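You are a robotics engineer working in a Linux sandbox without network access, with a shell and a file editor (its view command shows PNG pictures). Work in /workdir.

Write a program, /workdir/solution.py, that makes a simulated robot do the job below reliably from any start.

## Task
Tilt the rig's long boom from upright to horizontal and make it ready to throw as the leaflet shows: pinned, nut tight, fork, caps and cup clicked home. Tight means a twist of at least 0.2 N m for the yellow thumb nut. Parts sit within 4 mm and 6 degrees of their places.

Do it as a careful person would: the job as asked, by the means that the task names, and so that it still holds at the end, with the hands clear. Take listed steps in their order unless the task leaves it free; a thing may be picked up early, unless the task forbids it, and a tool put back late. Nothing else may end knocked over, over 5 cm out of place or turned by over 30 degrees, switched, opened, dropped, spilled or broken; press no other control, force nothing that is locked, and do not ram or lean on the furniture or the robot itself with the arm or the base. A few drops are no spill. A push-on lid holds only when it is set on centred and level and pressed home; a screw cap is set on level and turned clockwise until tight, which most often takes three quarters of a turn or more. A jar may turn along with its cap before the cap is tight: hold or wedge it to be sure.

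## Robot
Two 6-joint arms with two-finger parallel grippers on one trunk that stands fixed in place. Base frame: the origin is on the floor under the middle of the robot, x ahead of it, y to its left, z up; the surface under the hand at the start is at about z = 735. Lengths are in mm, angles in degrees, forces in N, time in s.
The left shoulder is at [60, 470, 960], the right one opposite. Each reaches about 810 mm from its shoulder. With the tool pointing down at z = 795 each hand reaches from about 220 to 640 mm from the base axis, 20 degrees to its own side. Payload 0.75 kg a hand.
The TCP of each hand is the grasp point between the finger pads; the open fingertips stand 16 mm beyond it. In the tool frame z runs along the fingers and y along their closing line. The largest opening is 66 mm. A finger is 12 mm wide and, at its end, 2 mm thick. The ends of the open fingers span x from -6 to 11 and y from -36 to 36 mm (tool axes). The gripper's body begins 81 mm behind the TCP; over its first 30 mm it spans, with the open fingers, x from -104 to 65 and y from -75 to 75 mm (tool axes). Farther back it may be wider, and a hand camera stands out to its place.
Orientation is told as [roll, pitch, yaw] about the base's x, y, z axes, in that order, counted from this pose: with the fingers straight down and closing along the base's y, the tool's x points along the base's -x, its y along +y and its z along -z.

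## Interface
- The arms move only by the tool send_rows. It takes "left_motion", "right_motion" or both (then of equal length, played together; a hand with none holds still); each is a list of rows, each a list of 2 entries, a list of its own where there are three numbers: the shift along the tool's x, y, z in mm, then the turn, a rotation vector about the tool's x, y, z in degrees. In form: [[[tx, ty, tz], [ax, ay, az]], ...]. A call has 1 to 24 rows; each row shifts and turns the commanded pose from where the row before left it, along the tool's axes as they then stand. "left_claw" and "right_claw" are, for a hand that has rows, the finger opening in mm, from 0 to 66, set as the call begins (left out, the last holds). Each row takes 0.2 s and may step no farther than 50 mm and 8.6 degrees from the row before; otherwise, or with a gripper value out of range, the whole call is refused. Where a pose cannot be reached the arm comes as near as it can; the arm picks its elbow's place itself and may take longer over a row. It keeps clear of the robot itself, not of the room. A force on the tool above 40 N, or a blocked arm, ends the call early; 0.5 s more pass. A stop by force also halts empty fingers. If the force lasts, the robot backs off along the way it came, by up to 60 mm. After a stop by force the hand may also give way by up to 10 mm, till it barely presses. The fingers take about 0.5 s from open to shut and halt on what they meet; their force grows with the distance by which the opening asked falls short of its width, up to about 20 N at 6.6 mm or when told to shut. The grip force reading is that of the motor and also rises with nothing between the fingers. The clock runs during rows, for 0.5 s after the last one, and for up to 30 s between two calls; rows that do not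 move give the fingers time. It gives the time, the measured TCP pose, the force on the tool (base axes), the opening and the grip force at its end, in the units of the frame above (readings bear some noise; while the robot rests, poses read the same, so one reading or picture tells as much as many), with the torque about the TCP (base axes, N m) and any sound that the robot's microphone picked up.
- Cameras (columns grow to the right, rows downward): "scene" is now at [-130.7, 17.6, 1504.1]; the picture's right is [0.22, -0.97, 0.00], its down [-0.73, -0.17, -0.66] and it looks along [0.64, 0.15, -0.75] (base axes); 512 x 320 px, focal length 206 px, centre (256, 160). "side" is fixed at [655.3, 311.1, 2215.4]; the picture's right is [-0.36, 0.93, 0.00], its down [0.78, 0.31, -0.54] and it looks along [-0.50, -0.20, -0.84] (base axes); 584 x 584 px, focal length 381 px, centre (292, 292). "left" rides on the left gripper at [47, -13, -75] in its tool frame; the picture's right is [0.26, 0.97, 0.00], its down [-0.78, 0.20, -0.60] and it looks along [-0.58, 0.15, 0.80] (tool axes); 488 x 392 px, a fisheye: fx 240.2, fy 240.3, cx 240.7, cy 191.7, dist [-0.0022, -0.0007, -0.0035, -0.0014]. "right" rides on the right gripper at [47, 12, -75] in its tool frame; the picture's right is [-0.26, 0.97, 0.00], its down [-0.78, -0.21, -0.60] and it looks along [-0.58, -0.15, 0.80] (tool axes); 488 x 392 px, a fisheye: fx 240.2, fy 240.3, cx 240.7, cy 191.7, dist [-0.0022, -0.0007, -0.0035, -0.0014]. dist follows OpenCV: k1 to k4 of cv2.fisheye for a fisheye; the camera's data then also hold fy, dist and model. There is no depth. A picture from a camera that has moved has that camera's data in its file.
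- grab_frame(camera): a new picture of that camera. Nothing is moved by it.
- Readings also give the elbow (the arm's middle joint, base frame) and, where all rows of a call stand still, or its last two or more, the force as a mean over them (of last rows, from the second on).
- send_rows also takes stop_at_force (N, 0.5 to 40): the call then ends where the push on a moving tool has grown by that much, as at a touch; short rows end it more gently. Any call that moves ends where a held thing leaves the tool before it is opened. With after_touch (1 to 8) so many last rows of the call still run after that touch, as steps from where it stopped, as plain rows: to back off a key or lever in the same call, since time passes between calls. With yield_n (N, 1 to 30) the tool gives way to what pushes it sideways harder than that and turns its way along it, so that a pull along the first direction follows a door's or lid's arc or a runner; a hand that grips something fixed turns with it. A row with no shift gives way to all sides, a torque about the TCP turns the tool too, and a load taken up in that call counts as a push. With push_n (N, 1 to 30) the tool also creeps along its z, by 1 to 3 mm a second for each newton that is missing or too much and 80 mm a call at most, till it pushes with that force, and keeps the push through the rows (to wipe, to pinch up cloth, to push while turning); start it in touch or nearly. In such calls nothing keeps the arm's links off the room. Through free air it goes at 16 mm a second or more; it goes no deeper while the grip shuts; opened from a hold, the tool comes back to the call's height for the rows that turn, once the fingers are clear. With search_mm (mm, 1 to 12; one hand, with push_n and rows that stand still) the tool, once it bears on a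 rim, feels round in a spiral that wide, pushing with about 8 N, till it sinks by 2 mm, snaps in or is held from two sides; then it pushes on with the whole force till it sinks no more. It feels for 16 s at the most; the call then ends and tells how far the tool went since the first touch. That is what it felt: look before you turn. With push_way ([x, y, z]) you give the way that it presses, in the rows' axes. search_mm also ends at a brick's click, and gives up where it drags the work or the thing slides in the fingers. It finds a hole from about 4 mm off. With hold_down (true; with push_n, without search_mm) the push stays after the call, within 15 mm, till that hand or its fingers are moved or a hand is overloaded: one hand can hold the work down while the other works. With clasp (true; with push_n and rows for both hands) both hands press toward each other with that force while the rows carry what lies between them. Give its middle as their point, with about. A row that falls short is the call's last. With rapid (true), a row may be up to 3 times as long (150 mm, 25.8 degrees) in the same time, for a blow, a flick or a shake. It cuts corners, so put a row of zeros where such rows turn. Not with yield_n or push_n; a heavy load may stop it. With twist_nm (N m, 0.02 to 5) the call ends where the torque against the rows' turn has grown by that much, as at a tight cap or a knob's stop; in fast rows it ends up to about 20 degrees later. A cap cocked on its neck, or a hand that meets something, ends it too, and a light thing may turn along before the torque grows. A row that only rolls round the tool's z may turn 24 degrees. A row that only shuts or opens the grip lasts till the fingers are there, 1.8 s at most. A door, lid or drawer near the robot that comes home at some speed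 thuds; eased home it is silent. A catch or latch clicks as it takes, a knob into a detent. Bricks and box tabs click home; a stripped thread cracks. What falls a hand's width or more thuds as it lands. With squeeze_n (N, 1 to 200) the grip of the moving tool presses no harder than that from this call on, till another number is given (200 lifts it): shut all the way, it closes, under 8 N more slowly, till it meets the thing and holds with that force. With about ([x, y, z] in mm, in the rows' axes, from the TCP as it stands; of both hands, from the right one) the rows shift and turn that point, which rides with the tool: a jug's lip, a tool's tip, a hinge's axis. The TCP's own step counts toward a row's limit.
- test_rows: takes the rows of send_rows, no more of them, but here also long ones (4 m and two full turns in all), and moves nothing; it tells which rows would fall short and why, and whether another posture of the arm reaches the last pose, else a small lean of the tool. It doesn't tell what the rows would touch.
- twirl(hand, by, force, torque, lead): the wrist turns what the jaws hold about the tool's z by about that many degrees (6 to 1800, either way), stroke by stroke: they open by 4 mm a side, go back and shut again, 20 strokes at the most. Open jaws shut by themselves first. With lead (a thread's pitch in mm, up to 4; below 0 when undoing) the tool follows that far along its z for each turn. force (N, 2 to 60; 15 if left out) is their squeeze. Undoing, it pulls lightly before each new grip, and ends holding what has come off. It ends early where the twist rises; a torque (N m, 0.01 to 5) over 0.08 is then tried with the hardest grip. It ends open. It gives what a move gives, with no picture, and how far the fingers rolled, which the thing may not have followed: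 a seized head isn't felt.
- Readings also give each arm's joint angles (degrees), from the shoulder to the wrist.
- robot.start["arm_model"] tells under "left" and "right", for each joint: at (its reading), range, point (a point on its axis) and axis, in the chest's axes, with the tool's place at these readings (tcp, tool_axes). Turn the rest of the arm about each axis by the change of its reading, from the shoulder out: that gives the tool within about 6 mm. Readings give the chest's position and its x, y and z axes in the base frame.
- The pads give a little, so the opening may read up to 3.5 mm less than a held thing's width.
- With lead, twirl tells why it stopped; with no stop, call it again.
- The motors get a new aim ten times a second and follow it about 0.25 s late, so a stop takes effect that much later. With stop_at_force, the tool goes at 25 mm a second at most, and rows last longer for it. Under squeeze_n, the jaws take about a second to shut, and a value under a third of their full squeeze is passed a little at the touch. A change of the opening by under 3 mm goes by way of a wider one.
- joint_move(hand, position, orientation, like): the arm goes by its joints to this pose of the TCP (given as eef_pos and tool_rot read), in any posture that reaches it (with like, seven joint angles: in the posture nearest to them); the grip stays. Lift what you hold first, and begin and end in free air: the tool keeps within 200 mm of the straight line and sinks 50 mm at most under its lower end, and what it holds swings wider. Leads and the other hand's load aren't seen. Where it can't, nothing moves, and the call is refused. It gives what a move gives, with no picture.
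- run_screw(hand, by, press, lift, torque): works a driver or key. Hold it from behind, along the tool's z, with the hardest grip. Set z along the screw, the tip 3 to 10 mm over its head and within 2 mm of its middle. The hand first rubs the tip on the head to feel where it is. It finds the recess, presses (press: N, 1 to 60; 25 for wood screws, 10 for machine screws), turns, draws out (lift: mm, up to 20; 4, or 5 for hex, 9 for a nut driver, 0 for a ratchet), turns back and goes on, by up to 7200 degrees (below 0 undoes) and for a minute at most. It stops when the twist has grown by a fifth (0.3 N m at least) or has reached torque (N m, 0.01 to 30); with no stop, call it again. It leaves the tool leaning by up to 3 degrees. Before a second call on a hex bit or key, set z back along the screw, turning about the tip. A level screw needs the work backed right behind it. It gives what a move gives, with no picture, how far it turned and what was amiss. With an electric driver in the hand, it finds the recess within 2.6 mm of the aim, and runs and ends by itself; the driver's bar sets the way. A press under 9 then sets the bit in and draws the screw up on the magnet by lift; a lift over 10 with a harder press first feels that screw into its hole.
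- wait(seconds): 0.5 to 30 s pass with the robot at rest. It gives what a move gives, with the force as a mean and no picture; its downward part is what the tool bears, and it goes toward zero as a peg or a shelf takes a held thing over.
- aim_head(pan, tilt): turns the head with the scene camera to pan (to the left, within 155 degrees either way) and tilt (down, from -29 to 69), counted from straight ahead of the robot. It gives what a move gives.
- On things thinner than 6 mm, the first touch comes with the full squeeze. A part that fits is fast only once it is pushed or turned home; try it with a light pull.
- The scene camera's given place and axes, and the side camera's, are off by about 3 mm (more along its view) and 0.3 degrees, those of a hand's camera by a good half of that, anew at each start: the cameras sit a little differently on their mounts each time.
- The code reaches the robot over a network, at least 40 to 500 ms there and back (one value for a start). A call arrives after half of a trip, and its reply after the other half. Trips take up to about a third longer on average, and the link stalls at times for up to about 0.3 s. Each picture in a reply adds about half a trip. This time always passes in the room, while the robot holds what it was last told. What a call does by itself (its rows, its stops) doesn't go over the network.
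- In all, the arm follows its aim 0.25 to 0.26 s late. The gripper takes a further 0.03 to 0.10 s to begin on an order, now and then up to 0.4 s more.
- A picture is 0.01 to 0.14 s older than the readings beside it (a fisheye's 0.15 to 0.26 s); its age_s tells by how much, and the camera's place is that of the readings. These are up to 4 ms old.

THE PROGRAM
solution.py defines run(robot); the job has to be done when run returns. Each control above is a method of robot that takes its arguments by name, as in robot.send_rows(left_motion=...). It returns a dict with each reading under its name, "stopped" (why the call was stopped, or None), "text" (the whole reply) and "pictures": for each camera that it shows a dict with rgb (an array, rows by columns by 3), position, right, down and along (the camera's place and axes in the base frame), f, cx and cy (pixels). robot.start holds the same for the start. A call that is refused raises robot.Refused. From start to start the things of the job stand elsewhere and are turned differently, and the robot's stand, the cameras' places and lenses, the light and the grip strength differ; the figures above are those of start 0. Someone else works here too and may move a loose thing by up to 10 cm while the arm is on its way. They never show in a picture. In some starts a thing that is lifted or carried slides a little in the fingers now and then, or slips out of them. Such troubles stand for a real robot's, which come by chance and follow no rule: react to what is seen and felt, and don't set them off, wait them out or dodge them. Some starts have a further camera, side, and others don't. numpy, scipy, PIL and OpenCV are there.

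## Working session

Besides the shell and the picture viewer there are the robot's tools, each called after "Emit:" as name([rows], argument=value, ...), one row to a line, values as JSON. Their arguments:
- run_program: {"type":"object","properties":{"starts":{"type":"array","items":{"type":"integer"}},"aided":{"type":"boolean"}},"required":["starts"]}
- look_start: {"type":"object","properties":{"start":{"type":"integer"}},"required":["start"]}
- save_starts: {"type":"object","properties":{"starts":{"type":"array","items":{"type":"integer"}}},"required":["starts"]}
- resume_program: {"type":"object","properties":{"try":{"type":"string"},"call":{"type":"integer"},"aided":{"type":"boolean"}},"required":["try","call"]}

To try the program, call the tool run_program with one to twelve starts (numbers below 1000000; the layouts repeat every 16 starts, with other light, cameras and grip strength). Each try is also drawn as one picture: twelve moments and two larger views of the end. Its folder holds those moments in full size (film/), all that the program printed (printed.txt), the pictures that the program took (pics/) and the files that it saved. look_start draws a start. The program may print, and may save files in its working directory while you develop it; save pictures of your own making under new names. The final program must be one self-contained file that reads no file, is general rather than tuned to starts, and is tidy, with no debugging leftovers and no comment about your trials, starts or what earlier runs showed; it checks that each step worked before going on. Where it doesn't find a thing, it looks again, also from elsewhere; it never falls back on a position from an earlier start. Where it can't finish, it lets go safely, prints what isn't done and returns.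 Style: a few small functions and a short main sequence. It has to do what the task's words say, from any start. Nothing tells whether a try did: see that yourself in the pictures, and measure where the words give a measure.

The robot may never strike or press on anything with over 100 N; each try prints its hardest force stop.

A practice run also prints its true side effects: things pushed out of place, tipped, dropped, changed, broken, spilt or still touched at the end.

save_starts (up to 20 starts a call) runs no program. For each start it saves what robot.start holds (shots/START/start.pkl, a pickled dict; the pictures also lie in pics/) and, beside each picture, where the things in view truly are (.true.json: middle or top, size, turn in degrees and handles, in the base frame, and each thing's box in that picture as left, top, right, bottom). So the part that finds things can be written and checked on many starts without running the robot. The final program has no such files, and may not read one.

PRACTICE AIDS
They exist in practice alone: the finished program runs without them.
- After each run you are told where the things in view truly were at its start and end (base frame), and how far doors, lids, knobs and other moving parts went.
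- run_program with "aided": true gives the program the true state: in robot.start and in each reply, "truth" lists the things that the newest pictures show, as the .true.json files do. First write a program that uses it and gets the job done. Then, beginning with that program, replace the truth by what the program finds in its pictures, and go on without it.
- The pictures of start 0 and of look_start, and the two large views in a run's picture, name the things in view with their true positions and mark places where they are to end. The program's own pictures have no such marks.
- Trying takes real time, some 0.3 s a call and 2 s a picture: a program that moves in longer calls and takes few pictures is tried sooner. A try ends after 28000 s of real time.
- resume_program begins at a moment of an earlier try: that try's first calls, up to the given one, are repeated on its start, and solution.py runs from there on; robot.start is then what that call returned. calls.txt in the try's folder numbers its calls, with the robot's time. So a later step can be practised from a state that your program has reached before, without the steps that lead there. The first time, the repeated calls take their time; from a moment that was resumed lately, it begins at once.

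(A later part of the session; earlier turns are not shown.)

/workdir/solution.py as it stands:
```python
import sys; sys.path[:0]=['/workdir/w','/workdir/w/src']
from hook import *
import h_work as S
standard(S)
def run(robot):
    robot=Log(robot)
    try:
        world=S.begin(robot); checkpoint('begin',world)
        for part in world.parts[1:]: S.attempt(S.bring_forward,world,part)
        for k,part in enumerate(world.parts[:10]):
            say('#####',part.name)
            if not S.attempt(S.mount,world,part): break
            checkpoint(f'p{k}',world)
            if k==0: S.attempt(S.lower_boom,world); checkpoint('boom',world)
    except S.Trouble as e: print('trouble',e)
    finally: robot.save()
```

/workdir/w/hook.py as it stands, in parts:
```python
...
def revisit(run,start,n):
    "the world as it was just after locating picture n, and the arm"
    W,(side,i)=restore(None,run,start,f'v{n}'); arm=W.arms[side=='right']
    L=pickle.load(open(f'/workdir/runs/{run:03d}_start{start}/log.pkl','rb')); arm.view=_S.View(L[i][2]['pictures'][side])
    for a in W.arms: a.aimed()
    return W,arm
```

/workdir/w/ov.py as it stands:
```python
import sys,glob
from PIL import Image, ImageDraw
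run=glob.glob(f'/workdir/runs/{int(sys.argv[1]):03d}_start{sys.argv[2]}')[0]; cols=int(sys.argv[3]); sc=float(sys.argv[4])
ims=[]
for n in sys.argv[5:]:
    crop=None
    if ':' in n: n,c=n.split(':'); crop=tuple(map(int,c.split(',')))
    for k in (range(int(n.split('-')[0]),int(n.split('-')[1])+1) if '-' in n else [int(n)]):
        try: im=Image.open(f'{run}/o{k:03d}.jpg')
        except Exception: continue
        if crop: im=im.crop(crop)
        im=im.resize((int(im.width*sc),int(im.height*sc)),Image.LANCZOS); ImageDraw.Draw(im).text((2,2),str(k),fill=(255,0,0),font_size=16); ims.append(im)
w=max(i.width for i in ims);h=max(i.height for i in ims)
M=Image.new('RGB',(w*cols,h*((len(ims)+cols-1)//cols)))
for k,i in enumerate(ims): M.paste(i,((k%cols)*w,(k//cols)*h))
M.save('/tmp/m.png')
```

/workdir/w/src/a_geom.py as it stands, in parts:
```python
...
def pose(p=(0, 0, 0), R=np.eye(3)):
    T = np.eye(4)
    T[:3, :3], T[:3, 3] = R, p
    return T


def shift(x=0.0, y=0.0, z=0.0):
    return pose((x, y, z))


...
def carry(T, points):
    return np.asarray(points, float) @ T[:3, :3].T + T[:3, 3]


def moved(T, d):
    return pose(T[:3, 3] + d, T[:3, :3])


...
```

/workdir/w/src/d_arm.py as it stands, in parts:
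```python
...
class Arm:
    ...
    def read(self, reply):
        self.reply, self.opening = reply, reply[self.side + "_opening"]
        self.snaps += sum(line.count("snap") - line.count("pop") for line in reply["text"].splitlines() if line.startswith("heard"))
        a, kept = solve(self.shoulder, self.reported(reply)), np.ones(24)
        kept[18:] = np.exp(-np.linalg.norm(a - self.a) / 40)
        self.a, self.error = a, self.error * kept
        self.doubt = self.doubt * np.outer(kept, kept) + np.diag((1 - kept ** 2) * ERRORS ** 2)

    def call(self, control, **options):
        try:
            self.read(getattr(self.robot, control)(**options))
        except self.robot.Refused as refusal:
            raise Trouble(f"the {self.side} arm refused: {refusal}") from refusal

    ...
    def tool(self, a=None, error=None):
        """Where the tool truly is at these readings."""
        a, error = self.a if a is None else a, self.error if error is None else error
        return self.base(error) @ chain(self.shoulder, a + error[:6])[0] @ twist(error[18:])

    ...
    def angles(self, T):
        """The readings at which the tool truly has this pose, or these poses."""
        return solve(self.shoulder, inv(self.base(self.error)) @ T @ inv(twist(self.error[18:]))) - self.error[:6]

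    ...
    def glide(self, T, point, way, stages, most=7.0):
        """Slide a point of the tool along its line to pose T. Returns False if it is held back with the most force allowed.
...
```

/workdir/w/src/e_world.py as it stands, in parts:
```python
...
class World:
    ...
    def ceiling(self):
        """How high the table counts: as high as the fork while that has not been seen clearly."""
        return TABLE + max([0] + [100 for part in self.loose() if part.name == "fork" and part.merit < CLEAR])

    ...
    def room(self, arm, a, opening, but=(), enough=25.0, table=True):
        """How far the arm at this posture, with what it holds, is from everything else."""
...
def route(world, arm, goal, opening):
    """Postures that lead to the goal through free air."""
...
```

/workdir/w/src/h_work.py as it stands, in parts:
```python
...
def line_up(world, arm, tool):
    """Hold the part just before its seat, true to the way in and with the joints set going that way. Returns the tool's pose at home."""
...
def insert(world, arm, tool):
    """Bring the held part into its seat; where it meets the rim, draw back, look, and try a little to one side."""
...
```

```bash
cd /workdir/w/src; cat h_work.py; cat ../hook.py; cat ../tr.sh; cat /tmp/b.py
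```

```text
from g_plan import *


# ---------------------------------------------------------------- handling a part

PADS = shift(PAD, 0, 11)


def nearest(poses, T):
    """That of the poses which is turned least from T."""
    return poses[np.einsum("nij,ij->n", poses[:, :3, :3], T[:3, :3]).argmax()]


def around(world, T):
    """The loose parts near a pose."""
    return [part for part in world.loose() if part.pose is not None and np.linalg.norm(part.middle() - T[:3, 3]) < part.shape.size + 90]


def reach_for(world, arm, part, hold, tool):
    """Bring the open fingers round a part, looking on the way."""
    opening = gape(part.holds[1][hold])
    go(world, arm, arm.angles(tool @ shift(z=-50)), opening)
    for back in (22, 8):
        if part not in look(world, arm, around(world, tool), part) and not part.fixed:
            part.lose()
            raise Trouble(f"the {part.name} is not where it was")
        before, tool = tool, nearest(part.pose @ part.twins @ part.holds[0][hold], tool)
        if np.linalg.norm(untwist(inv(before) @ tool) / [8, 8, 8, 15, 15, 15]) > 1:
            raise Trouble(f"the {part.name} has moved")
        path = arm.line(tool @ shift(z=-back))
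        if world.room(arm, arm.angles(tool), opening, [part], table=False) < -0.5:
            raise Trouble(f"there is no room round the {part.name}")
        arm.move(path)
    arm.glide(tool, PADS[:3, 3], tool[:3, 2], [(0, 1.2, 3)])


def grip(arm, part, width):
    """Shut the fingers on a part."""
    arm.send([arm.command] * 5, claw=0)
    if not width - 5 < arm.opening < width + 3:
        let_go(arm, gape(width) - arm.opening)
        raise Trouble(f"the {part.name} is not between the fingers")


def let_go(arm, spare=12):
    """Open the fingers and draw them back."""
    arm.load = 0.0
    arm.bear(0 * Z)
    if arm.held:
        arm.held.pose, arm.held = arm.tool() @ arm.in_hand, None
    arm.send([arm.command] * 4, claw=np.clip(arm.opening + spare, 0, 66))
    arm.withdraw(-45 * arm.tool()[:3, 2])


def square(part, in_hand, hold):
    """The part's pose in the hand once the pads have centred it and lie flat on it."""
    twin = nearest(np.linalg.inv(part.twins @ part.holds[0][hold]), in_hand)
    x = untwist(inv(PADS) @ in_hand @ inv(twin) @ PADS)
    return PADS @ twist(x * [1, 0, 1, 0, 1, 0]) @ inv(PADS) @ twin


def feel(world, arm):
    """Find in the last picture how the held part sits between the fingers, where it may have slid."""
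    view, back = copy.copy(arm.view), inv(arm.lens())
    view.fingers = view.fingers[:1]

    def place(x):
        return PADS @ twist(x) @ inv(PADS) @ arm.gripped

    def borne_out(x):
        return judge(view, arm.held.shape, view.pose @ back @ place(x), [])[2]

    terms = [(view, arm.held.shape, lambda x: back @ place(x), lambda x: [])]
    firm = fit(terms, (1.2, 0.5, 1.2, 1.5, 2, 1.5), reaches=(8, 5, 3, 2))[0]
    slid = max((fit(terms, (5, 0.5, 5, 1.5, 10, 1.5), (x, 0, z, 0, a, 0), (10, 6, 3, 2))[0] for x, z, a in SLIDES), key=borne_out)
    if borne_out(slid) > 1.25 * borne_out(firm) + 0.5:
        arm.in_hand = arm.gripped = place(slid)
    else:
        arm.in_hand = place(firm)
    arm.aimed()
    return firm, borne_out(firm), slid, borne_out(slid)


SLIDES = ((0, 0, 0), (5, 0, 0), (-5, 0, 0), (0, 5, 0), (0, -5, 0), (0, 0, 10), (0, 0, -10))


def refit(world, arm, part, T, spreads):
    """The pose near T that a part on the rig has in the last picture, how well that bears it out, and the edges it explains."""
    view, back = arm.view, inv(arm.view.pose)
    blockers = world.blockers(view.pose, carry(T, part.shape.middle), part.shape.size, [part])
    x = fit([(view, part.shape, lambda x: back @ T @ twist(x), lambda x: blockers)], spreads, reaches=(8, 5, 3, 2))[0]
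    return (T @ twist(x), *judge(view, part.shape, T @ twist(x), blockers))


def pick(world, arm, part, hold, tool):
    reach_for(world, arm, part, hold, tool)
    grip(arm, part, part.holds[1][hold])
    arm.in_hand = arm.gripped = square(part, inv(arm.tool()) @ part.pose, hold)
    arm.held, arm.hold, arm.load = part, hold, part.mass
    arm.move(arm.line(moved(arm.tool(), Z * 30)))


def aim(arm, T, tool):
    """The pose of the tool, near this one, that gives the held part the pose T."""
    return nearest(T @ arm.held.twins @ inv(arm.in_hand), tool)


def set_down(world, arm, T, tool):
    """Lay the held part on the table at this pose."""
    part = arm.held
    go(world, arm, arm.angles(moved(aim(arm, T, tool), Z * 30)))
    look(world, arm, around(world, T))
    feel(world, arm)
    tool = aim(arm, T, tool)
    arm.move(arm.line(moved(tool, Z * 22)))
    arm.move(arm.line(moved(tool, Z * 8)))
    arm.glide(tool, PADS[:3, 3], -Z, [(-2, 3, 3)])
    let_go(arm)
    part.pose = T
    if part not in look(world, arm, [part], part):
        part.lose()


def put_aside(world, arm):
    """Set the held part down on the nearest handy spot."""
    part, plans = arm.held, []
    for T in itertools.islice(bare_spots(world, part), 40):
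        site = Site(world, arm, part, T, spare=12)
        plans.append((common_hold(part, [site], extra=np.where(np.arange(len(site.costs)) == arm.hold, 0, np.inf))[1], site))
    cost, site = min(plans, key=lambda plan: plan[0], default=(np.inf, None))
    if cost == np.inf:
        raise Trouble(f"there is no place for the {part.name}")
    set_down(world, arm, site.pose, site.tool(arm.hold))


def pass_on(world, part, plan):
    _, hold, start, goal = plan
    pick(world, start.arm, part, hold, start.tool(hold))
    set_down(world, start.arm, goal.pose, goal.tool(hold))


def find(world, part):
    survey(world, [part], part.last)
    if part.pose is not None:
        survey(world, [part], merit=0.45, looks=2)
    if part.pose is None:
        raise Trouble(f"the {part.name} is not to be seen")


def fetch(world, part):
    """Take a part in a hold that serves at its seat, by way of the table where need be. Returns the arm and the tool's pose there."""
    for moves in range(4):
        find(world, part)
        seats = seat_sites(world, part)
        cost, hold, start, goal = direct(part, part.pose, seats)
        plan = relay(world, part, seats) if cost > 2.5 + moves else (np.inf,)
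        if hold is not None and cost < plan[0] + 1:
            pick(world, start.arm, part, hold, start.tool(hold))
            return start.arm, goal.tool(hold)
        if plan[0] < np.inf:
            pass_on(world, part, plan)
        else:
            make_room(world, part)
    raise Trouble(f"there is no way to hold the {part.name}")


def make_room(world, part):
    """Move the nearest loose part away from this one."""
    for other in sorted(around(world, part.pose), key=lambda other: np.linalg.norm(other.middle() - part.middle()) - other.shape.size):
        plan = (np.inf,) if other is part else relay(world, other, seat_sites(world.foreseen(other), other))
        if plan[0] < np.inf:
            return pass_on(world, other, plan)
    raise Trouble(f"the {part.name} is out of reach")


# ---------------------------------------------------------------- fitting a part to the rig

def line_up(world, arm, tool):
    """Hold the part just before its seat, true to the way in and with the joints set going that way. Returns the tool's pose at home."""
    part = arm.held
    for tried in range(4):
        look(world, arm)
        feel(world, arm)
        if part.name == "cup":
            host = world.parts[2]
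            host.pose = refit(world, arm, host, host.pose, (0.6, 0.5, 0.1, 0.1, 0.1, 0.5))[0]
        seat, way, length = world.seat(part)
        tool = aim(arm, seat, tool)
        miss = arm.miss(tool, carry(arm.in_hand, part.nose))
        if tried and np.linalg.norm(untwist(inv(arm.tool()) @ tool)[3:]) < 1.3 + 0.3 * tried and np.linalg.norm(np.cross(miss, way)) < 2 + tried:
            break
        arm.move(arm.line(moved(tool, -way * (length + 22))))
        arm.move(arm.line(moved(tool, -way * (length + 10))))
    return tool


def enter(arm, tool, way, length):
    """Lead the part's nose into its seat, and on till it is nearly home. Returns how far short it stays."""
    nose = carry(arm.in_hand, arm.held.nose)
    if arm.glide(tool, nose, way, [(length + 1.5, 0.45, 3), (length - 3.5, 0.6, 1.5)]):
        miss = arm.miss(tool, nose)
        arm.glide(moved(tool, way * (miss @ way) - miss), nose, way, [(1.5, 3, 4)], 10 if arm.held.name == "extension" else 7)
    return arm.miss(tool, nose) @ way


def insert(world, arm, tool):
    """Bring the held part into its seat; where it meets the rim, draw back, look, and try a little to one side."""
    _, way, length = world.seat(arm.held)
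    for radius, heading in ((0, 0), (0, 0), (1.3, 0), (1.3, 120), (1.3, 240), (2.2, 60), (2.2, 180), (2.2, 300)):
        tool = line_up(world, arm, tool)
        short = enter(arm, moved(tool, carry(between(Z, way) @ turn(Z * heading), X * radius)), way, length)
        if short < (14 if arm.held.name == "nut" else 4.5):
            return
        arm.withdraw(-way * (length + 16 - short))
    raise Trouble(f"the {arm.held.name} does not go in")


def press(world, arm, most):
    """Push down harder and harder till all that should click has clicked, or something yields."""
    start = arm.tool()
    for force in range(4, most + 1, 2):
        if world.unsnapped() > 0 and np.linalg.norm(arm.miss(start, PADS[:3, 3])) < 6:
            arm.bear(-Z * force)


@contextlib.contextmanager
def touching(world, part, arms):
    """For a while, one of these arms has its fingertips on top of a part on the rig."""
    (height, opening), options = TOPS[part.name], []
    for arm, heading, lean in itertools.product(arms, range(90, 450, 180 if opening else 15), range(-50, 51, 10)):
        tip = np.array([PAD + 5 * np.sign(lean), 0, 16])
        T = part.pose @ shift(z=height) @ turn(Z * heading) @ turn(Y * (180 + lean)) @ pose(-tip)
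        options.append((strain(arm.angles(T)) + strain(arm.angles(moved(T, Z * 35))) + (lean / 35) ** 2, arm, T, tip))
    for cost, arm, T, tip in sorted(options, key=lambda option: option[0]):
        if cost < np.inf and min(world.room(arm, arm.angles(moved(T, Z * up)), opening, [part], table=False) for up in (0, 35)) > 1:
            if all(other.body.pose is None or apart(arm.body.shape, other.body.shape, inv(T) @ other.body.pose, 50) > 45 for other in world.arms):
                break
    else:
        raise Trouble(f"the {part.name} on the rig is out of reach")
    go(world, arm, arm.angles(moved(T, Z * 35)), opening)
    look(world, arm)
    arm.move(arm.line(moved(T, Z * 24)))
    arm.move(arm.line(moved(T, Z * 11)))
    try:
        arm.glide(T, tip, -Z, [(3, 1, 3), (-3, 3, 2)], 5)
        yield arm
    finally:
        arm.withdraw(Z * 35)


@contextlib.contextmanager
def staying(arm):
    """For a while, this arm stays where it is, and the other keeps clear of it."""
    arm.body.pose = arm.tool()
    try:
        yield
    finally:
        arm.body.pose = None


@contextlib.contextmanager
def steadied(world, arm):
    """For a while, the other arm bears on the inner cap, which a push at the extension's far end would prise off."""
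    cap, helper = min(world.parts[3:5], key=lambda cap: np.linalg.norm(cap.middle() - world.rig.pose[:3, 3])), world.arms[arm.sign < 0]
    arm.body.pose = arm.tool()
    try:
        with touching(world, cap, [helper]):
            arm.body.pose = None
            for force in (8, 15, 20):
                helper.bear(-Z * force)
            with staying(helper):
                yield
    finally:
        with staying(arm):
            park(world, helper)


def click_home(world, latest):
    """See to it that every part on the rig that should click has clicked."""
    for part in [latest] + world.parts:
        if world.unsnapped() > 0 and part.fixed and part.name in ("fork", "cap"):
            with touching(world, part, world.arms) as arm:
                press(world, arm, 20)


def check(world, arm, part):
    """Look whether a part sits at its seat."""
    look(world, arm)
    _, quality, shown, _ = refit(world, arm, part, part.pose, (0.7, 0.7, 1, 2, 1, 1))
    if quality < 0.4 and shown > 0.3:
        arm.snaps -= part.name in TOPS and world.unsnapped() <= 0
        part.lose()
        raise Trouble(f"the {part.name} is not on the rig")
    if part.name == "cap" and world.unsnapped() <= 0:
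        extension = world.parts[2]
        extension.pose = refit(world, arm, extension, extension.pose, (0.7, 0.8, 0.1, 0.1, 0.1, 1.2))[0]


def mount(world, part):
    if not part.fixed:
        arm, tool = fetch(world, part)
        seat, way, length = world.seat(part)
        go(world, arm, arm.angles(moved(aim(arm, seat, tool), -way * (length + 20))))
        with steadied(world, arm) if part.name == "cup" else contextlib.nullcontext():
            insert(world, arm, tool)
            if part.name == "nut":
                return arm
            seat, part.fixed = world.seat(part)[0], True
            press(world, arm, 14 if part.name in TOPS else 0)
            let_go(arm)
            part.pose = seat
        check(world, arm, part)
    click_home(world, part)


def lower_boom(world):
    boom, plans = world.boom, []
    for arm in world.arms:
        sites = [Site(world, arm, boom, world.boom_at(tilt), 0 * Z) for tilt in np.linspace(world.tilt, 0, 4)]
        plans.append((*common_hold(boom, sites, 30), arm))
    hold, _, arm = min(plans, key=lambda plan: plan[1])
    if hold is None:
        raise Trouble("the boom is out of reach")
    reach_for(world, arm, boom, hold, boom.pose @ boom.holds[0][hold])
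    grip(arm, boom, boom.holds[1][hold])
    held = inv(boom.pose) @ arm.tool()
    for tilts in np.split(np.linspace(world.tilt, 0, 21)[1:], 4):
        arm.follow([arm.angles(world.boom_at(tilt) @ held) for tilt in tilts], 10)
    arm.follow([arm.angles(world.boom_at(0) @ held)], 4, -3 * Z, rest=2)
    let_go(arm, 18)
    world.set_boom(0)
    world.play = 3.0
    look(world, arm)
    world.play = 0.3


def bring_forward(world, part):
    """Move a part to the front if the lowered boom would put it out of reach."""
    find(world, part)
    later = world.foreseen(part)
    seats = seat_sites(later, part)
    cost = direct(part, part.pose, seats)[0]
    if cost > 3:
        now = relay(world, part, seats)
        if now[0] + 1 < min(cost - 1, relay(later, part, seats)[0]):
            pass_on(world, part, now)


def recover(world):
    """After a mishap, empty the hands."""
    for arm in world.arms:
        if arm.held and "left the tool" not in arm.reply["text"]:
            put_aside(world, arm)
        elif arm.held:
            part = arm.held
            let_go(arm)
            part.lose()


def attempt(step, world, *things):
    """Do a step; after a mishap, begin it again. Returns whether it was done."""
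    for _ in range(6):
        try:
            recover(world)
            step(world, *things)
            return True
        except Trouble as trouble:
            print(f"Beginning again: {trouble}.")
    return False
"debug hooks: wrap functions of the src modules"
import sys,time,pickle,copy,os,re,traceback
sys.path[:0]=['/workdir/w','/workdir/w/src']
import numpy as np, cv2
from dev import Log
MODS=[]
def wrap(name,after=None,before=None):
    mods=[m for n,m in sys.modules.items() if re.match(r'[a-z]_[a-z]+$',n) and hasattr(m,name) and '/w/src' in getattr(m,'__file__','')]
    f=getattr(mods[0],name)
    def g(*a,**k):
        t=time.time(); c=before(*a,**k) if before else None
        r=f(*a,**k)
        if after: after(r,time.time()-t,c,*a,**k)
        return r
    for m in mods: setattr(m,name,g)
OUT=[None]
def say(*a):
    if OUT[0] is None: OUT[0]=open('trace.txt','a')
    print(*a,file=OUT[0],flush=True)
N=[0]
def overlay(world,arm,tag='',view=None):
    import f_see as S
    from mod1 import draw
    from PIL import Image
    v=view or arm.view; B=S.inv(v.pose); N[0]+=1; f=v.fingers
    items=[(t.shape,B@t.pose,[(o.shape,B@o.pose,-.3) for o in world.known([t,world.stand])]) for t in world.known([world.stand])]
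    im=(255*(np.clip(v.rgb,0,255)/255)**.8).astype(np.uint8); im=cv2.resize(im,None,fx=2,fy=2,interpolation=cv2.INTER_CUBIC)
    def dots(sh,T,bl,col):
        for u in S.Trace(v,sh,T,bl,0).pixels: cv2.circle(im,tuple(np.round(((u+.5)*2-.5)*8).astype(int)),5,col,-1,cv2.LINE_AA,3)
    for sh,T,bl in items: dots(sh,T,bl,(0,255,0))
    if arm and arm.held:
        v.fingers=f[:1]; dots(arm.held.shape,S.inv(arm.lens())@arm.in_hand,[],(0,255,255)); v.fingers=f
    Image.fromarray(im[::-1,::-1] if v.dist is not None else im).save(f'o{N[0]:03d}.jpg',quality=88); return N[0]
import h_work as _S
ARMK=('error','doubt','way','trim','load','a','command','mount','in_hand','gripped','sightings','opening','adrift','hold','snaps')
def checkpoint(name,world,extra=None,quiet=False):
    R=world.arms[0].robot; n=len(R.log)-1+R.__dict__.get('offset',0)
    st=dict(things=[(t.pose,t.fixed,t.merit) for t in world.things],tilt=world.tilt,play=world.play,zone=world.zone,call=n,extra=extra,
            arms=[({k:getattr(a,k,None) for k in ARMK},world.things.index(a.held) if a.held else None) for a in world.arms])
    pickle.dump(st,open(f'cp_{name}.pkl','wb'))
    if not quiet: say('== checkpoint',name,'call',n)
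def start_no(): return int(re.search(r'start(\d+)',os.getcwd()).group(1))
def restore(robot,run,start,name):
    st=pickle.load(open(f'/workdir/runs/{run:03d}_start{start}/cp_{name}.pkl','rb'))
    class R: Refused=Exception
    R.start=pickle.load(open(f'/workdir/shots/{start%16}/start.pkl','rb'))
    W=_S.World([_S.Arm(R,x) for x in ('left','right')])
    for t,(p,f,m) in zip(W.things,st['things']): t.pose,t.fixed,t.merit=p,f,m
    W.tilt,W.play,W.zone=st['tilt'],st['play'],st['zone']
    for a,(d,h) in zip(W.arms,st['arms']):
        a.__dict__.update(d); a.robot=robot; a.held=None if h is None else W.things[h]
    if robot is not None: robot.offset=st['call']
    return W,st['extra']
def wrap_method(cls,name,after=None,before=None):
    f=getattr(cls,name)
    def g(*a,**k):
        t=time.time(); c=before(*a,**k) if before else None
        r=f(*a,**k)
        if after: after(r,time.time()-t,c,*a,**k)
        return r
    setattr(cls,name,g)
def notes(text): return [l for l in text.split('\n') if l and not l.startswith(('t:','left_','right_','chest','head','stops so far','left joints','right joints'))]
def standard(S):
    S.print=lambda *a: (say('!!!',*a),print(*a))
    from sv import true_parts
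    def looked(r,dt,c,world,arm,parts=(),afresh=None):
        tp=true_parts(start_no(),world)
        say('look',arm.side,overlay(world,arm) if not arm.held else '','%.1fs'%dt,arm.a.round(),' '.join('%s%s %.2f:%.0f'%(p.name[:3],'*'*(p in r),p.merit,min([np.linalg.norm(p.middle()-q) for n,q,y in tp if n==p.name]+[999])) for p in parts if p.pose is not None))
    wrap('look',looked)
    wrap('locate',lambda r,dt,c,world,arm: checkpoint('v%d'%(N[0]+1),world,(arm.side,len(arm.robot.log)-1),True))
    wrap('locate',lambda r,dt,c,world,arm: say(' locate %.0f'%r,S.untwist(S.inv(c)@arm.view.pose).round(1),'tilt %.2f'%world.tilt),lambda world,arm:arm.view.pose.copy())
    wrap('feel',lambda r,dt,c,world,arm: say(' feel',overlay(world,arm),r[0].round(1),'%.1f'%r[1],r[2].round(1),'%.1f'%r[3]))
    wrap('refit',lambda r,dt,c,world,arm,part,T,*a: say(' refit',part.name,S.untwist(S.inv(T)@r[0]).round(1),'%.2f %.2f %.0f'%r[1:]))
    wrap('pick',None,lambda world,arm,part,hold,tool: say('pick',part.name,arm.side,S.untwist(part.holds[0][hold]).round(),arm.angles(tool).round()))
    wrap('relay',lambda r,dt,c,world,part,*a: say('relay',part.name,'%.1f'%r[0],'%.0fs'%dt))
    def followed(r,dt,c,arm,path,step=40,force=(0,0,0),**k):
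        T=arm.tool(path[-1]); rp=arm.reply
        say('   mv',(T[:3,3]-c[:3,3]).round(1),'miss',arm.miss(T,(4,0,12)).round(1),'dq',np.array2string(path[-1]-arm.a,precision=2),arm.way.astype(int),'F',rp[arm.side+'_wrist_force'],'o',arm.opening,*(['push',np.round(force)] if np.any(force) else []),*notes(arm.reply['text']))
    wrap_method(S.Arm,'follow',followed,lambda arm,*a,**k: arm.tool())
    G=[None]
    def glide0(arm,T,point,way,short,*a): G[0]=(T,point,way); say('  glide',short[0][0],arm.miss(T,point).round(1),'rot',S.untwist(S.inv(arm.tool())@T)[3:].round(1))
    wrap_method(S.Arm,'glide',lambda r,*a,**k: say('  glide ->',r),glide0)
    wrap_method(S.Arm,'nudge',lambda r,dt,c,arm,p,d,*a: say('    n',d.round(1),arm.miss(*G[0][:2]).round(1),'%.0f'%arm.borne(),*notes(arm.reply['text'])))
    wrap_method(S.Arm,'bear',lambda r,dt,c,arm,f: say('    s[%d]'%-f[2],(arm.tool()[:3,3]-c).round(1),arm.reply[arm.side+'_wrist_force'],*notes(arm.reply['text'])),lambda arm,f:arm.tool()[:3,3])
    for n in ('reach_for','grip','line_up','enter','press','let_go','set_down','put_aside'):
        if hasattr(S,n): wrap(n,lambda r,dt,c,*a,n=n,**k: say('<',n,r if np.ndim(r)==0 else '','%.0fs'%dt),lambda *a,n=n,**k: say('>',n))

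def revisit(run,start,n):
    "the world as it was just after locating picture n, and the arm"
    W,(side,i)=restore(None,run,start,f'v{n}'); arm=W.arms[side=='right']
    L=pickle.load(open(f'/workdir/runs/{run:03d}_start{start}/log.pkl','rb')); arm.view=_S.View(L[i][2]['pictures'][side])
    for a in W.arms: a.aimed()
    return W,arm
#!/bin/bash
# tr.sh RUN START [from-pattern] : compact trace
f=$(printf "/workdir/runs/%03d_start%s/trace.txt" $1 $2)
sed -n "/${3:-.}/,/${4:-ZZZZ}/p" $f | grep -v '^ locate' | awk '/> reach_for/{skip=1} /< reach_for/{skip=0} !skip' | sed 's/ dq \[[^]]*\] \[[^]]*\]//; s/  */ /g; s/^ n \[[^]]*\] / n/' | awk '/^ [ns] ?\[/{printf "%s", $0; p=1; next} {if(p)print ""; p=0; print}' | grep -v '^> \|^< grip\|^< let_go\|^< line_up' | cut -c1-${W:-400}
from hook import *
import h_work as S
from sv import *
for s in range(16):
    W=sim_world(s); t=time.time(); out=[]
    for a in W.arms: a.aimed()
    for p in W.parts:
        if p.pose is None: out.append(p.name+'?'); continue
        L=W.foreseen(p) if p.name!='fork' else W; seats=seat_sites(L,p)
        c,h,st,g=direct(p,p.pose,seats); o='%s %.1f'%(p.name[:3],c)
        if h is not None and p.name in('extension','cap'): o+='@%d'%g.arm.angles(g.tool(h))[2]
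        if c>2.5: o+='(%.1f)'%(relay(W,p,seats)[0])
        out.append(o)
    print(s,' '.join(out),'%.0fs'%(time.time()-t),flush=True)
```

```bash
cd /workdir/w/src; python - <<'E'
import re
s=open('h_work.py').read()
s=s.replace('''            insert(world, arm, tool)
            if part.name == "nut":
                return arm
''','''            if part.name == "ball":
                arm.glide(line_up(world, arm, tool), carry(arm.in_hand, part.nose), way, [(2.5, 1, 2)], 4)
            else:
                insert(world, arm, tool)
            if part.name == "nut":
                tighten(arm)
''')
s=s.replace('''def click_home(''','''def tighten(arm):
    """Turn the held nut down its thread till it is tight."""
    for _ in range(4):
        arm.call("twirl", hand=arm.side, by=1080, force=20, torque=0.3, lead=1.25)
        arm.command, arm.adrift = arm.a, True
        print(arm.reply["text"], arm.reply["stopped"])
        if arm.reply["stopped"]:
            return


def click_home(''')
open('h_work.py','w').write(s)
E
cd /workdir; sed -i 's/world.parts\[:10\]/world.parts/' solution.py; cat w/dev.py | head -60; nproc; free -g
```

```text
import numpy as np, cv2, os, sys, time, pickle
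from scipy.spatial.transform import Rotation as Rot
np.set_printoptions(precision=1, suppress=True, linewidth=160)
R0 = np.diag([-1., 1., -1.])
def rpy(r, p, y): return Rot.from_euler('xyz', [r, p, y], degrees=True).as_matrix() @ R0
def torpy(R): return Rot.from_matrix(R @ R0.T).as_euler('xyz', degrees=True)
def rv(v): return Rot.from_rotvec(v, degrees=True).as_matrix()
def aim(az, tilt, spin=0):
    "tool leaning by tilt toward azimuth az, spun about its own z"
    return rpy(0, -tilt, az) @ rv([0, 0, spin])
class Log:
    def __init__(s, robot):
        s.robot = robot; s.start = robot.start; s.log = [('start', {}, robot.start)]; s.last = robot.start
        s.Refused = robot.Refused
    def __getattr__(s, n):
        f = getattr(s.robot, n)
        def g(**k):
            t=time.time(); r = f(**k); r['wall']=time.time()-t
            if 't' in r: s.last = r
            else: r['state'] = {a: b for a, b in s.last.items() if a != 'pictures'}
            s.log.append((n, k, r)); return r
        return g
    def save(s): pickle.dump(s.log, open('log.pkl', 'wb'))
class Hand:
    def __init__(s, robot, side):
        s.robot, s.side = robot, side
        s.take(robot.start); s.cp, s.cR = s.p.copy(), s.R.copy()
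    def take(s, r):
        s.r = r
        s.p = np.array(r[s.side + '_eef_pos']); s.R = rpy(*r[s.side + '_tool_rot'])
    def rows(s, p, R, step=40, ang=7.5):
        d = np.array(p, float) - s.cp
        rv = Rot.from_matrix(s.cR.T @ R).as_rotvec(degrees=True)
        n = int(max(1, np.ceil(np.linalg.norm(d) / step), np.ceil(np.linalg.norm(rv) / ang)))
        dR = Rot.from_rotvec(rv / n, degrees=True).as_matrix()
        out = []; C = s.cR
        for i in range(n):
            out.append([(C.T @ d / n).tolist(), (rv / n).tolist()]); C = C @ dR
        return out
    def go(s, p, R=None, claw=None, step=40, still=0, **kw):
        R = s.cR if R is None else R
        rows = s.rows(p, R, step) + [[[0,0,0],[0,0,0]]]*still
        for i in range(0, len(rows), 24):
            a = {s.side + '_motion': rows[i:i + 24]}
            if claw is not None: a[s.side + '_claw'] = claw
            r = s.robot.send_rows(**a, **kw)
        s.cp, s.cR = np.array(p, float), R
        s.take(r)
        extra=[l for l in r['text'].split('\n') if not l.startswith(('t:','left_','right_','chest','head','left joints','right joints'))]
        print(s.side, 'go', s.cp, torpy(R), '->', s.p-s.cp, Rot.from_matrix(s.R@R.T).as_rotvec(degrees=True), 'F', r[s.side + '_wrist_force'], 'o', r[s.side+'_opening'], r['stopped'], 't', r['t'], 'w%.1f'%r.get('wall',0), extra)
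        if np.linalg.norm(s.p - s.cp) > 20 or r['stopped']: s.cp, s.cR = s.p.copy(), s.R.copy()
        return r
    def view(s, target, R, dist, pix=(0, -25), **kw):
        "put the target at this distance and at these angles in the picture"
        sg = -1 if s.side == 'left' else 1
        c = np.array([47, 12.5 * sg, -75.]); al = np.array([-.58, -.15 * sg, .8]); dn = np.array([-.78, -.205 * sg, -.6]); rt = np.cross(dn, al)
        d = al + np.tan(np.radians(pix[0])) * rt + np.tan(np.radians(pix[1])) * dn; d /= np.linalg.norm(d)
        s.go(np.array(target) - R @ (c + d * dist), R, still=2, **kw)
        return s.robot.grab_frame(camera=s.side)
2
               total        used        free      shared  buff/cache   available
Mem:               3           0           3           0           0           3
Swap:              0           0           0
```

Emit:
run_program(starts=[0,2,5])

```text
start 0: the program ran to its end; ended at 489 s after 248 calls; force stops 0; side effects: none; picture: runs/018_start0/film.png
truly, at the start (base frame, mm): trigger pin middle [543.0, -321.0, 744.0], turned -45.0 degrees; boom extension middle [346.0, -175.0, 744.0], turned 34.0 degrees; throwing ball middle [413.0, -18.0, 761.0], turned -84.0 degrees; counterweight disc middle [484.0, -135.0, 741.0], turned 76.0 degrees; counterweight disc middle [477.0, 223.0, 741.0], turned 48.0 degrees; counterweight disc middle [336.0, 130.0, 741.0], turned -116.0 degrees; fork post middle [541.0, -173.0, 790.0], turned 99.0 degrees; locking cap middle [406.0, 251.0, 742.0], turned -78.0 degrees; locking cap middle [383.0, 203.0, 742.0], turned -135.0 degrees; ball cup middle [317.0, -13.0, 747.0], turned -176.0 degrees; yellow thumb nut middle [434.0, 134.0, 742.0],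 turned 129.0 degrees; rig boom middle [509.0, 49.0, 875.0], turned to 55.0 degrees (shut -8.0, open 58.0); boom leaflet middle [747.0, 61.0, 868.0], turned -94.0 degrees
truly, at the end (base frame, mm): trigger pin middle [436.0, 81.0, 744.0], turned 120.0 degrees; boom extension middle [346.0, -175.0, 744.0], turned 34.0 degrees; throwing ball middle [393.0, -62.0, 761.0], turned -98.0 degrees; counterweight disc middle [319.0, -89.0, 741.0], turned 13.0 degrees; counterweight disc middle [477.0, 223.0, 741.0], turned 48.0 degrees; counterweight disc middle [336.0, 130.0, 741.0], turned -116.0 degrees; fork post middle [509.0, -25.0, 801.0], turned 91.0 degrees; ball cup middle [317.0, -13.0, 747.0], turned -176.0 degrees; yellow thumb nut middle [316.0, 208.0, 742.0], turned -149.0 degrees; rig boom middle [509.0, 27.0, 837.0], turned to -0.0 degrees (shut -8.0, open 58.0); red lead middle [353.0, -580.0, 738.0]; red plug middle [455.0, -528.0, 742.0], turned -90.0 degrees; red plug middle [455.0, -632.0, 742.0], turned -90.0 degrees; blue plug middle [457.0, -698.0, 742.0], turned -90.0 degrees; boom leaflet middle [747.0, 61.0, 868.0], turned -94.0 degrees
truly, parts that move: rig boom turns from -8 (shut) to 58 (open) degrees: 55 at the start, 0 to 55 on the way, -0 at the end
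Beginning again: the pin is not on the rig.
Beginning again: the pin is out of reach.
Beginning again: the pin is out of reach.
Beginning again: the pin is out of reach.
Beginning again: the pin is out of reach.
Beginning again: the pin is out of reach.

start 2: the program ran to its end; ended at 182 s after 71 calls; force stops 0; side effects: none; picture: runs/018_start2/film.png
truly, at the start (base frame, mm): trigger pin middle [395.0, -105.0, 744.0], turned 163.0 degrees; boom extension middle [410.0, -382.0, 744.0], turned -52.0 degrees; throwing ball middle [353.0, -181.0, 761.0], turned 94.0 degrees; counterweight disc middle [459.0, 294.0, 741.0], turned -3.0 degrees; counterweight disc middle [603.0, 317.0, 741.0], turned -108.0 degrees; counterweight disc middle [465.0, 173.0, 741.0], turned -71.0 degrees; fork post middle [518.0, -79.0, 790.0], turned -67.0 degrees; locking cap middle [570.0, -252.0, 742.0], turned 46.0 degrees; ball cup middle [485.0, 59.0, 747.0], turned -137.0 degrees; yellow thumb nut middle [356.0, 102.0, 742.0], turned 49.0 degrees; rig boom middle [559.0, 99.0, 875.0], turned to 55.0 degrees (shut -8.0, open 58.0)
truly, at the end (base frame, mm): trigger pin middle [395.0, -105.0, 744.0], turned 163.0 degrees; boom extension middle [410.0, -382.0, 744.0], turned -52.0 degrees; throwing ball middle [353.0, -181.0, 761.0], turned 94.0 degrees; counterweight disc middle [459.0, 294.0, 741.0], turned -3.0 degrees; counterweight disc middle [603.0, 317.0, 741.0], turned -108.0 degrees; counterweight disc middle [465.0, 173.0, 741.0], turned -71.0 degrees; fork post middle [365.0, -1.0, 790.0], turned -42.0 degrees; locking cap middle [449.0, -5.0, 742.0], turned -161.0 degrees; locking cap middle [570.0, -252.0, 742.0], turned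 46.0 degrees; ball cup middle [485.0, 59.0, 747.0], turned -137.0 degrees; yellow thumb nut middle [356.0, 102.0, 742.0], turned 49.0 degrees; rig boom middle [559.0, 99.0, 875.0], turned to 55.0 degrees (shut -8.0, open 58.0); headlamp middle [432.0, 629.0, 750.0], turned -80.0 degrees; drive motor middle [501.0, 561.0, 752.0], turned -84.0 degrees; receiver block middle [428.0, 695.0, 746.0], turned -86.0 degrees; green cargo ball middle [613.0, 528.0, 769.0], turned 90.0 degrees
truly, parts that move: rig boom turns from -8 (shut) to 58 (open) degrees: 55 at the start, 55 to 55 on the way, 55 at the end
Beginning again: no free way for the right arm.
Beginning again: no free way for the right arm.
Beginning again: no free way for the right arm.
Beginning again: no free way for the right arm.
Beginning again: no free way for the right arm.
Beginning again: no free way for the right arm.

start 5: the program ran to its end; ended at 202 s after 73 calls; force stops 0; side effects: none; picture: runs/018_start5/film.png
truly, at the start (base frame, mm): trigger pin middle [485.0, 131.0, 744.0], turned -164.0 degrees; boom extension middle [357.0, -134.0, 744.0], turned -85.0 degrees; throwing ball middle [514.0, -102.0, 761.0], turned -137.0 degrees; counterweight disc middle [435.0, 328.0, 741.0], turned 118.0 degrees; counterweight disc middle [379.0, 199.0, 741.0], turned 14.0 degrees; counterweight disc middle [449.0, 418.0, 741.0], turned 117.0 degrees; fork post middle [458.0, -173.0, 798.0], turned -172.0 degrees; locking cap middle [486.0, 190.0, 742.0], turned 31.0 degrees; locking cap middle [490.0, 27.0, 742.0], turned 24.0 degrees; ball cup middle [436.0, 17.0, 747.0], turned 102.0 degrees; yellow thumb nut middle [533.0, 272.0, 742.0], turned -40.0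 degrees; rig boom middle [559.0, 149.0, 875.0], turned to 55.0 degrees (shut -8.0, open 58.0)
truly, at the end (base frame, mm): trigger pin middle [485.0, 131.0, 744.0], turned -164.0 degrees; boom extension middle [357.0, -134.0, 744.0], turned -85.0 degrees; throwing ball middle [514.0, -102.0, 761.0], turned -137.0 degrees; counterweight disc middle [435.0, 328.0, 741.0], turned 118.0 degrees; counterweight disc middle [379.0, 199.0, 741.0], turned 14.0 degrees; counterweight disc middle [449.0, 418.0, 741.0], turned 117.0 degrees; fork post middle [365.0, 48.0, 790.0], turned 140.0 degrees; locking cap middle [486.0, 190.0, 742.0], turned 31.0 degrees; locking cap middle [490.0, 27.0, 742.0], turned 24.0 degrees; ball cup middle [436.0, 17.0, 747.0], turned 102.0 degrees; yellow thumb nut middle [533.0, 272.0, 742.0], turned -40.0 degrees; rig boom middle [559.0, 149.0, 875.0], turned to 55.0 degrees (shut -8.0, open 58.0); headlamp middle [432.0, 679.0, 750.0], turned -80.0 degrees; drive motor middle [501.0, 611.0, 752.0], turned -84.0 degrees; receiver block middle [428.0, 745.0, 746.0], turned -86.0 degrees; boom leaflet middle [791.0, 1.0, 868.0], turned -76.0 degrees
truly, parts that move: rig boom turns from -8 (shut) to 58 (open) degrees: 55 at the start, 55 to 55 on the way, 55 at the end
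Beginning again: no free way for the right arm.
Beginning again: no free way for the right arm.
Beginning again: no free way for the right arm.
Beginning again: no free way for the right arm.
Beginning again: no free way for the right arm.
Beginning again: no free way for the right arm.
```

```bash
cd /workdir; w/tr.sh 18 2 '#####' | head -60; echo; w/tr.sh 18 0 '##### pin' | head -80
```

```text
##### fork
relay fork 0.8 3s
pick fork right [ 3. 0. 61. 0. 165. 0.] [41. 52. 58. -2. 55. 20.]
< reach_for None 43s
 mv [-0. -0. 30.] miss [-1. 0.8 -1.2] F [-1.8, -1.1, -4.2] o 17.0
 mv [-155.3 79.6 -1.2] miss [ 2. -0. 1.2] F [-1.3, -2.9, 2.5] o 17.0
look right 4.2s [57. 40. 76. -0. 49. 12.] pin* 1.00:0 cap 1.00:275 nut* 0.56:1
 feel 13 [ 0. -0.5 1.5 -0.4 -0.1 -0.6] 63.3 [-0. -0.5 1.6 -0.3 -0.2 -0.6] 63.9
 mv [ 1.5 0. -5. ] miss [0.8 0. 1.6] F [0.1, 0.6, 2.5] o 17.0
 mv [ 0.7 -0. -12.4] miss [ 0.3 -0.6 -1.1] F [-0.3, 0.4, 1.9] o 17.0
 glide -2 [ 0.3 -0.6 -9.1] rot [ 0. -0.2 0.1]
 n[-0.3 0.2 -5.1] 3 n[-1. -0.3 -2.3] 3 n[-0.7 0.1 0.1] 2 n[-0.4 0.5 1.3] 6 n[-0.4 0.5 1.3] 9 n[-0.6 0.1 1.3] 10 n[-0.8 -0.2 1.6] 10
 glide -> True
 s[0] [-0.2 -0.4 0.1] [-3.2, -3.1, -0.2]
 mv [-7.8 -8.9 43.4] miss [-0.4 -0.5 0.4] F [7.2, 10.0, -2.8] o 29.2
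look right 14 4.2s [57. 37. 79. -1. 49. 14.] for* 0.86:171
< set_down None 34s
pick fork left [ -2. 0. 83. 0. 120. 0.] [-40. 58. 63. -60. 78. 121.]

##### pin
pick pin right [ -6. 0. 11. 0. 135. 0.] [ 4. 37. 116. 113. 29. -139.]
< reach_for None 26s
 mv [-0. -0. 30.] miss [-2.5 -1.5 -1.9] F [5.3, -0.4, -5.8] o 17.0
 mv [-109.3 312.9 70.5] miss [-0.5 5. -1.8] F [-5.3, -7.9, 2.1] o 17.0
look right 3.1s [ 63. 39. 82. -53. 52. 102.] 
 feel 23 [-0. 0.2 0.1 -0.2 2.2 0.3] 4.8 [-1.2 -0.1 6.7 -0.1 15.4 0. ] -3.0
 mv [-11.6 4.5 -1.2] miss [0.6 0.8 2.5] F [1.9, 1.7, 1.6] o 17.0
 mv [12.5 0.9 2.5] miss [-2. 0.3 -0.1] F [-4.3, -7.3, 2.0] o 17.0
look right 5.2s [ 66. 43. 85. -75. 56. 123.] 
 feel 24 [-0.1 -0.4 0.1 0.2 -0.1 0.3] 7.4 [-0.4 -0.3 0.8 0.2 -0.6 0.2] 7.5
 glide 41.5 [47.8 0.7 -0.7] rot [-0.3 0.5 -1.1]
 n[44.9 0.2 0.1] 3 n[43.4 0. 0.3] 3 n[41.8 0. -0. ] 2 n[40.2 0. 1.3] 3 n[37.2 0.3 -0.2] 3 n[36.4 -1. -0.8] 2 n[35.2 -1.1 -1.3] 1 n[35. -0.6 -0.9] 0 n[35. -0.2 -0. ] 1
 glide -> True
 glide 1.5 [35. -0.1 0. ] rot [-0.3 0.6 -0.9]
 n[32. 1.7 0.7] 4 n[28.2 0.4 0.1] 2 n[25.4 1.2 0.2] 3 n[22.3 -0.6 -0.6] 4 n[19.1 -1.9 -1.5] 5 n[16. -2.4 -2.2] 5 n[11.9 -3.2 -3.2] 7 n[ 9.3 -4. -4.2] 7 n[ 6. -5.3 -5.1] 7 n[ 3.2 -6.8 -5.5] 7 n[ 1.9 -7.6 -5.3] 6
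 glide -> True
< enter 1.9413856351806205 30s
< press None 0s
 s[0] [0.1 0.2 0.1] [1.3, 2.9, -0.2]
 mv [-39.4 -0.6 21.6] miss [-0.6 -1.9 -0.5] F [5.7, 10.1, -3.7] o 29.2
look right 25 3.1s [ 66. 41. 83. -74. 56. 118.] 
 refit pin [0.3 0.6 3.3 0. 0.2 0.1] 0.00 1.00 -0
!!! Beginning again: the pin is not on the rig.
 mv [ 10.4 -39.8 27.1] miss [ 1.1 -0.9 -0.7] F [1.4, 3.2, -4.2] o 66.1
look right 26 4.2s [ 52. 32. 75. -18. 57. 71.] ext* 0.19:1 cap 0.69:0 cap 0.82:1 cup 0.42:1 dis 0.36:0 dis 0.67:0 dis 0.88:172 nut 0.58:1 bal 0.61:0
 mv [-90.4 59.1 -33. ] miss [ 1. -0.9 0.2] F [-8.5, -13.4, -1.0] o 66.1
look right 27 4.9s [57. 48. 48. 4. 86. 15.] pin* 0.55:416 ext* 0.23:0 cap 0.69:0 cap 0.82:1 cup* 0.90:0 dis 0.36:0 dis* 0.67:0 dis* 0.88:172 nut* 0.58:1 bal* 0.61:0
relay pin inf 1s
relay nut 1.4 4s
pick nut left [ 3. 0. 18. -0. -165. -0.] [-46. 42. 89. 16. 42. 109.]
< reach_for None 37s
 mv [ 0. 0. 30.] miss [0.9 1.8 0.3] F [-1.1, 1.6, -5.1] o 24.6
 mv [-114.5 77.3 0.3] miss [ 0. 1.7 -1.1] F [5.2, -4.5, -4.7] o 24.6
look left 3.7s [-48. 29. 106. 5. 58. 25.] cap* 1.00:1 cap 0.82:1 dis* 0.60:0
 feel 30 [ 0.4 0.2 1. -1.5 -1.4 -0.6] 10.0 [-0.4 0.1 1.8 -0.2 -6.6 -0.2] 10.6
 mv [ 0.5 0.5 -8.6] miss [ 0.3 -0.7 -0.4] F [-5.9, 6.4, 1.1] o 24.6
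 mv [ 0.3 -0.7 -14.4] miss [-0.4 0.4 -0. ] F [-4.2, 4.8, 3.8] o 24.6
 glide -2 [-0.4 0.4 -8. ] rot [-0.2 -0.3 0. ]
 n[ 0.2 0.1 -5.2] 1 n[ 0.6 -0. -1.9] 3 n[-0.1 1. -0. ] 4 n[0.2 0.7 0.7] 6 n[0.1 0.6 0.8] 9 n[-0.1 0.6 0.9] 12
 glide -> False
 s[0] [-0.1 -0.1 0.2] [-1.1, 2.2, -2.5]
 mv [ 3.2 -12. 43.2] miss [-0.4 0.3 -1.1] F [-1.0, 2.2, -4.8] o 36.7
look left 31 2.6s [-49. 30. 101. 4. 63. 26.] nut* 0.77:139
< set_down None 38s
relay pin inf 1s
relay ball 0.7 10s
pick ball left [ -1. 0. 7. 0. 135. 0.] [ -65. 56. 68. 53. 51. -102.]
< reach_for None 24s
 mv [-0. 0. 30.] miss [-1. -1.4 -0.6] F [3.1, -7.4, -5.4] o 50.1
 mv [-21.8 -43.7 -0.6] miss [-2.6 1.2 -1.5] F [-3.0, 8.7, 3.7] o 50.1
look left 3.8s [-67. 53. 69. 52. 43. -91.] ext* 0.17:1 cup 0.90:0 dis 0.88:172
 feel 34 [-0.3 0.2 0.5 0.2 0.1 0. ] 22.8 [-0.8 0.2 0.2 -0.1 -5.5 -0.1] 21.5
 mv [-3.3 1.1 -9.6] miss [ 0.1 0.9 -0.3] F [-4.3, 11.8, 2.8] o 50.1
 mv [ 0.2 0.9 -14.3] miss [ 0.3 1.7 -1.4] F [-3.5, 5.9, 3.4] o 50.1
 glide -2 [ 0.3 1.7 -9.4] rot [-0.2 -0. 0.1]
 n[ 0.8 0.6 -6.7] 0 n[ 0.9 -0.8 -2.1] 4 n[-0.2 -0.1 -0.1] 4 n[-1.1 0.3 -0. ] 4 n[-1.6 0.8 0. ] 3 n[-1.8 0.7 0.2] 4 n[-1.8 0.7 0.3] 5 n[-1.5 1.5 0.2] 7 n[-1.6 1.5 0.3] 9
 glide -> False
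 s[0] [-0. -0.2 0.2] [1.6, -4.6, -1.5]
 mv [-31.2 8.4 31.4] miss [-0.9 -2. 0.9] F [4.6, -10.0, -5.4] o 62.1
look left 35 2.8s [-70. 49. 76. 57. 43. -98.] bal* 0.78:48
< set_down None 28s
relay pin inf 1s
!!! Beginning again: the pin is out of reach.
relay pin inf 1s
!!! Beginning again: the pin is out of reach.
relay pin inf 1s
!!! Beginning again: the pin is out of reach.
relay pin inf 2s
!!! Beginning again: the pin is out of reach.
relay pin inf 1s
!!! Beginning again: the pin is out of reach.
```

```bash
cd /workdir/w; cat > /tmp/a.py <<'E'
from hook import *
import h_work as S
W,arm=revisit(18,2,14)
print(arm.a,arm.opening,arm.tool().round(1))
f=W.parts[0]; print(f.pose.round(1),f.merit,W.ceiling())
for d in (0,10,20,30,50,80):
    T=arm.tool()
    print(d,W.room(arm,arm.angles(S.moved(T,S.Z*d)),arm.opening),W.room(arm,arm.angles(T@S.shift(z=-d)),arm.opening))
print(W.room(arm,arm.home,arm.opening),arm.home)
print([(p.name,round(p.merit,2)) for p in W.parts])
try: print(S.route(W,arm,arm.home,arm.opening))
except S.Trouble as e: print(e)
E
python - < /tmp/a.py; python ov.py 18 0 3 0.7 23-25
```

```text
[57.1 36.6 79.4 -1.  48.7 13.6] 29.2 [[ -0.6  -0.8   0.2 357.6]
 [ -0.7   0.7   0.2  -7. ]
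 [ -0.3  -0.   -1.  839.7]
 [  0.    0.    0.    1. ]]
[[ -0.7   0.8   0.  365. ]
 [ -0.8  -0.7   0.    0. ]
 [  0.    0.    1.  735. ]
 [  0.    0.    0.    1. ]] 0.9176584929742906 735.0
0 4.370934330702129 4.370934330702129
10 4.05809969948929 4.37313256686668
20 4.2800652279218205 4.159421874511592
30 5.209637450137109 6.0202428507230366
50 24.40262529334194 23.76027399254795
80 25.0 25.0
25.0 [ -8.1 -27.3 125.8   0.   81.5  -8.1]
[('fork', np.float64(0.92)), ('pin', np.float64(1.0)), ('extension', np.float64(0.77)), ('cap', np.float64(1.0)), ('cap', np.float64(0.8)), ('cup', np.float64(0.73)), ('disc', np.float64(0.89)), ('disc', np.float64(0.5)), ('disc', np.float64(0.47)), ('nut', np.float64(0.56)), ('ball', np.float64(0.94))]
no free way for the right arm
```

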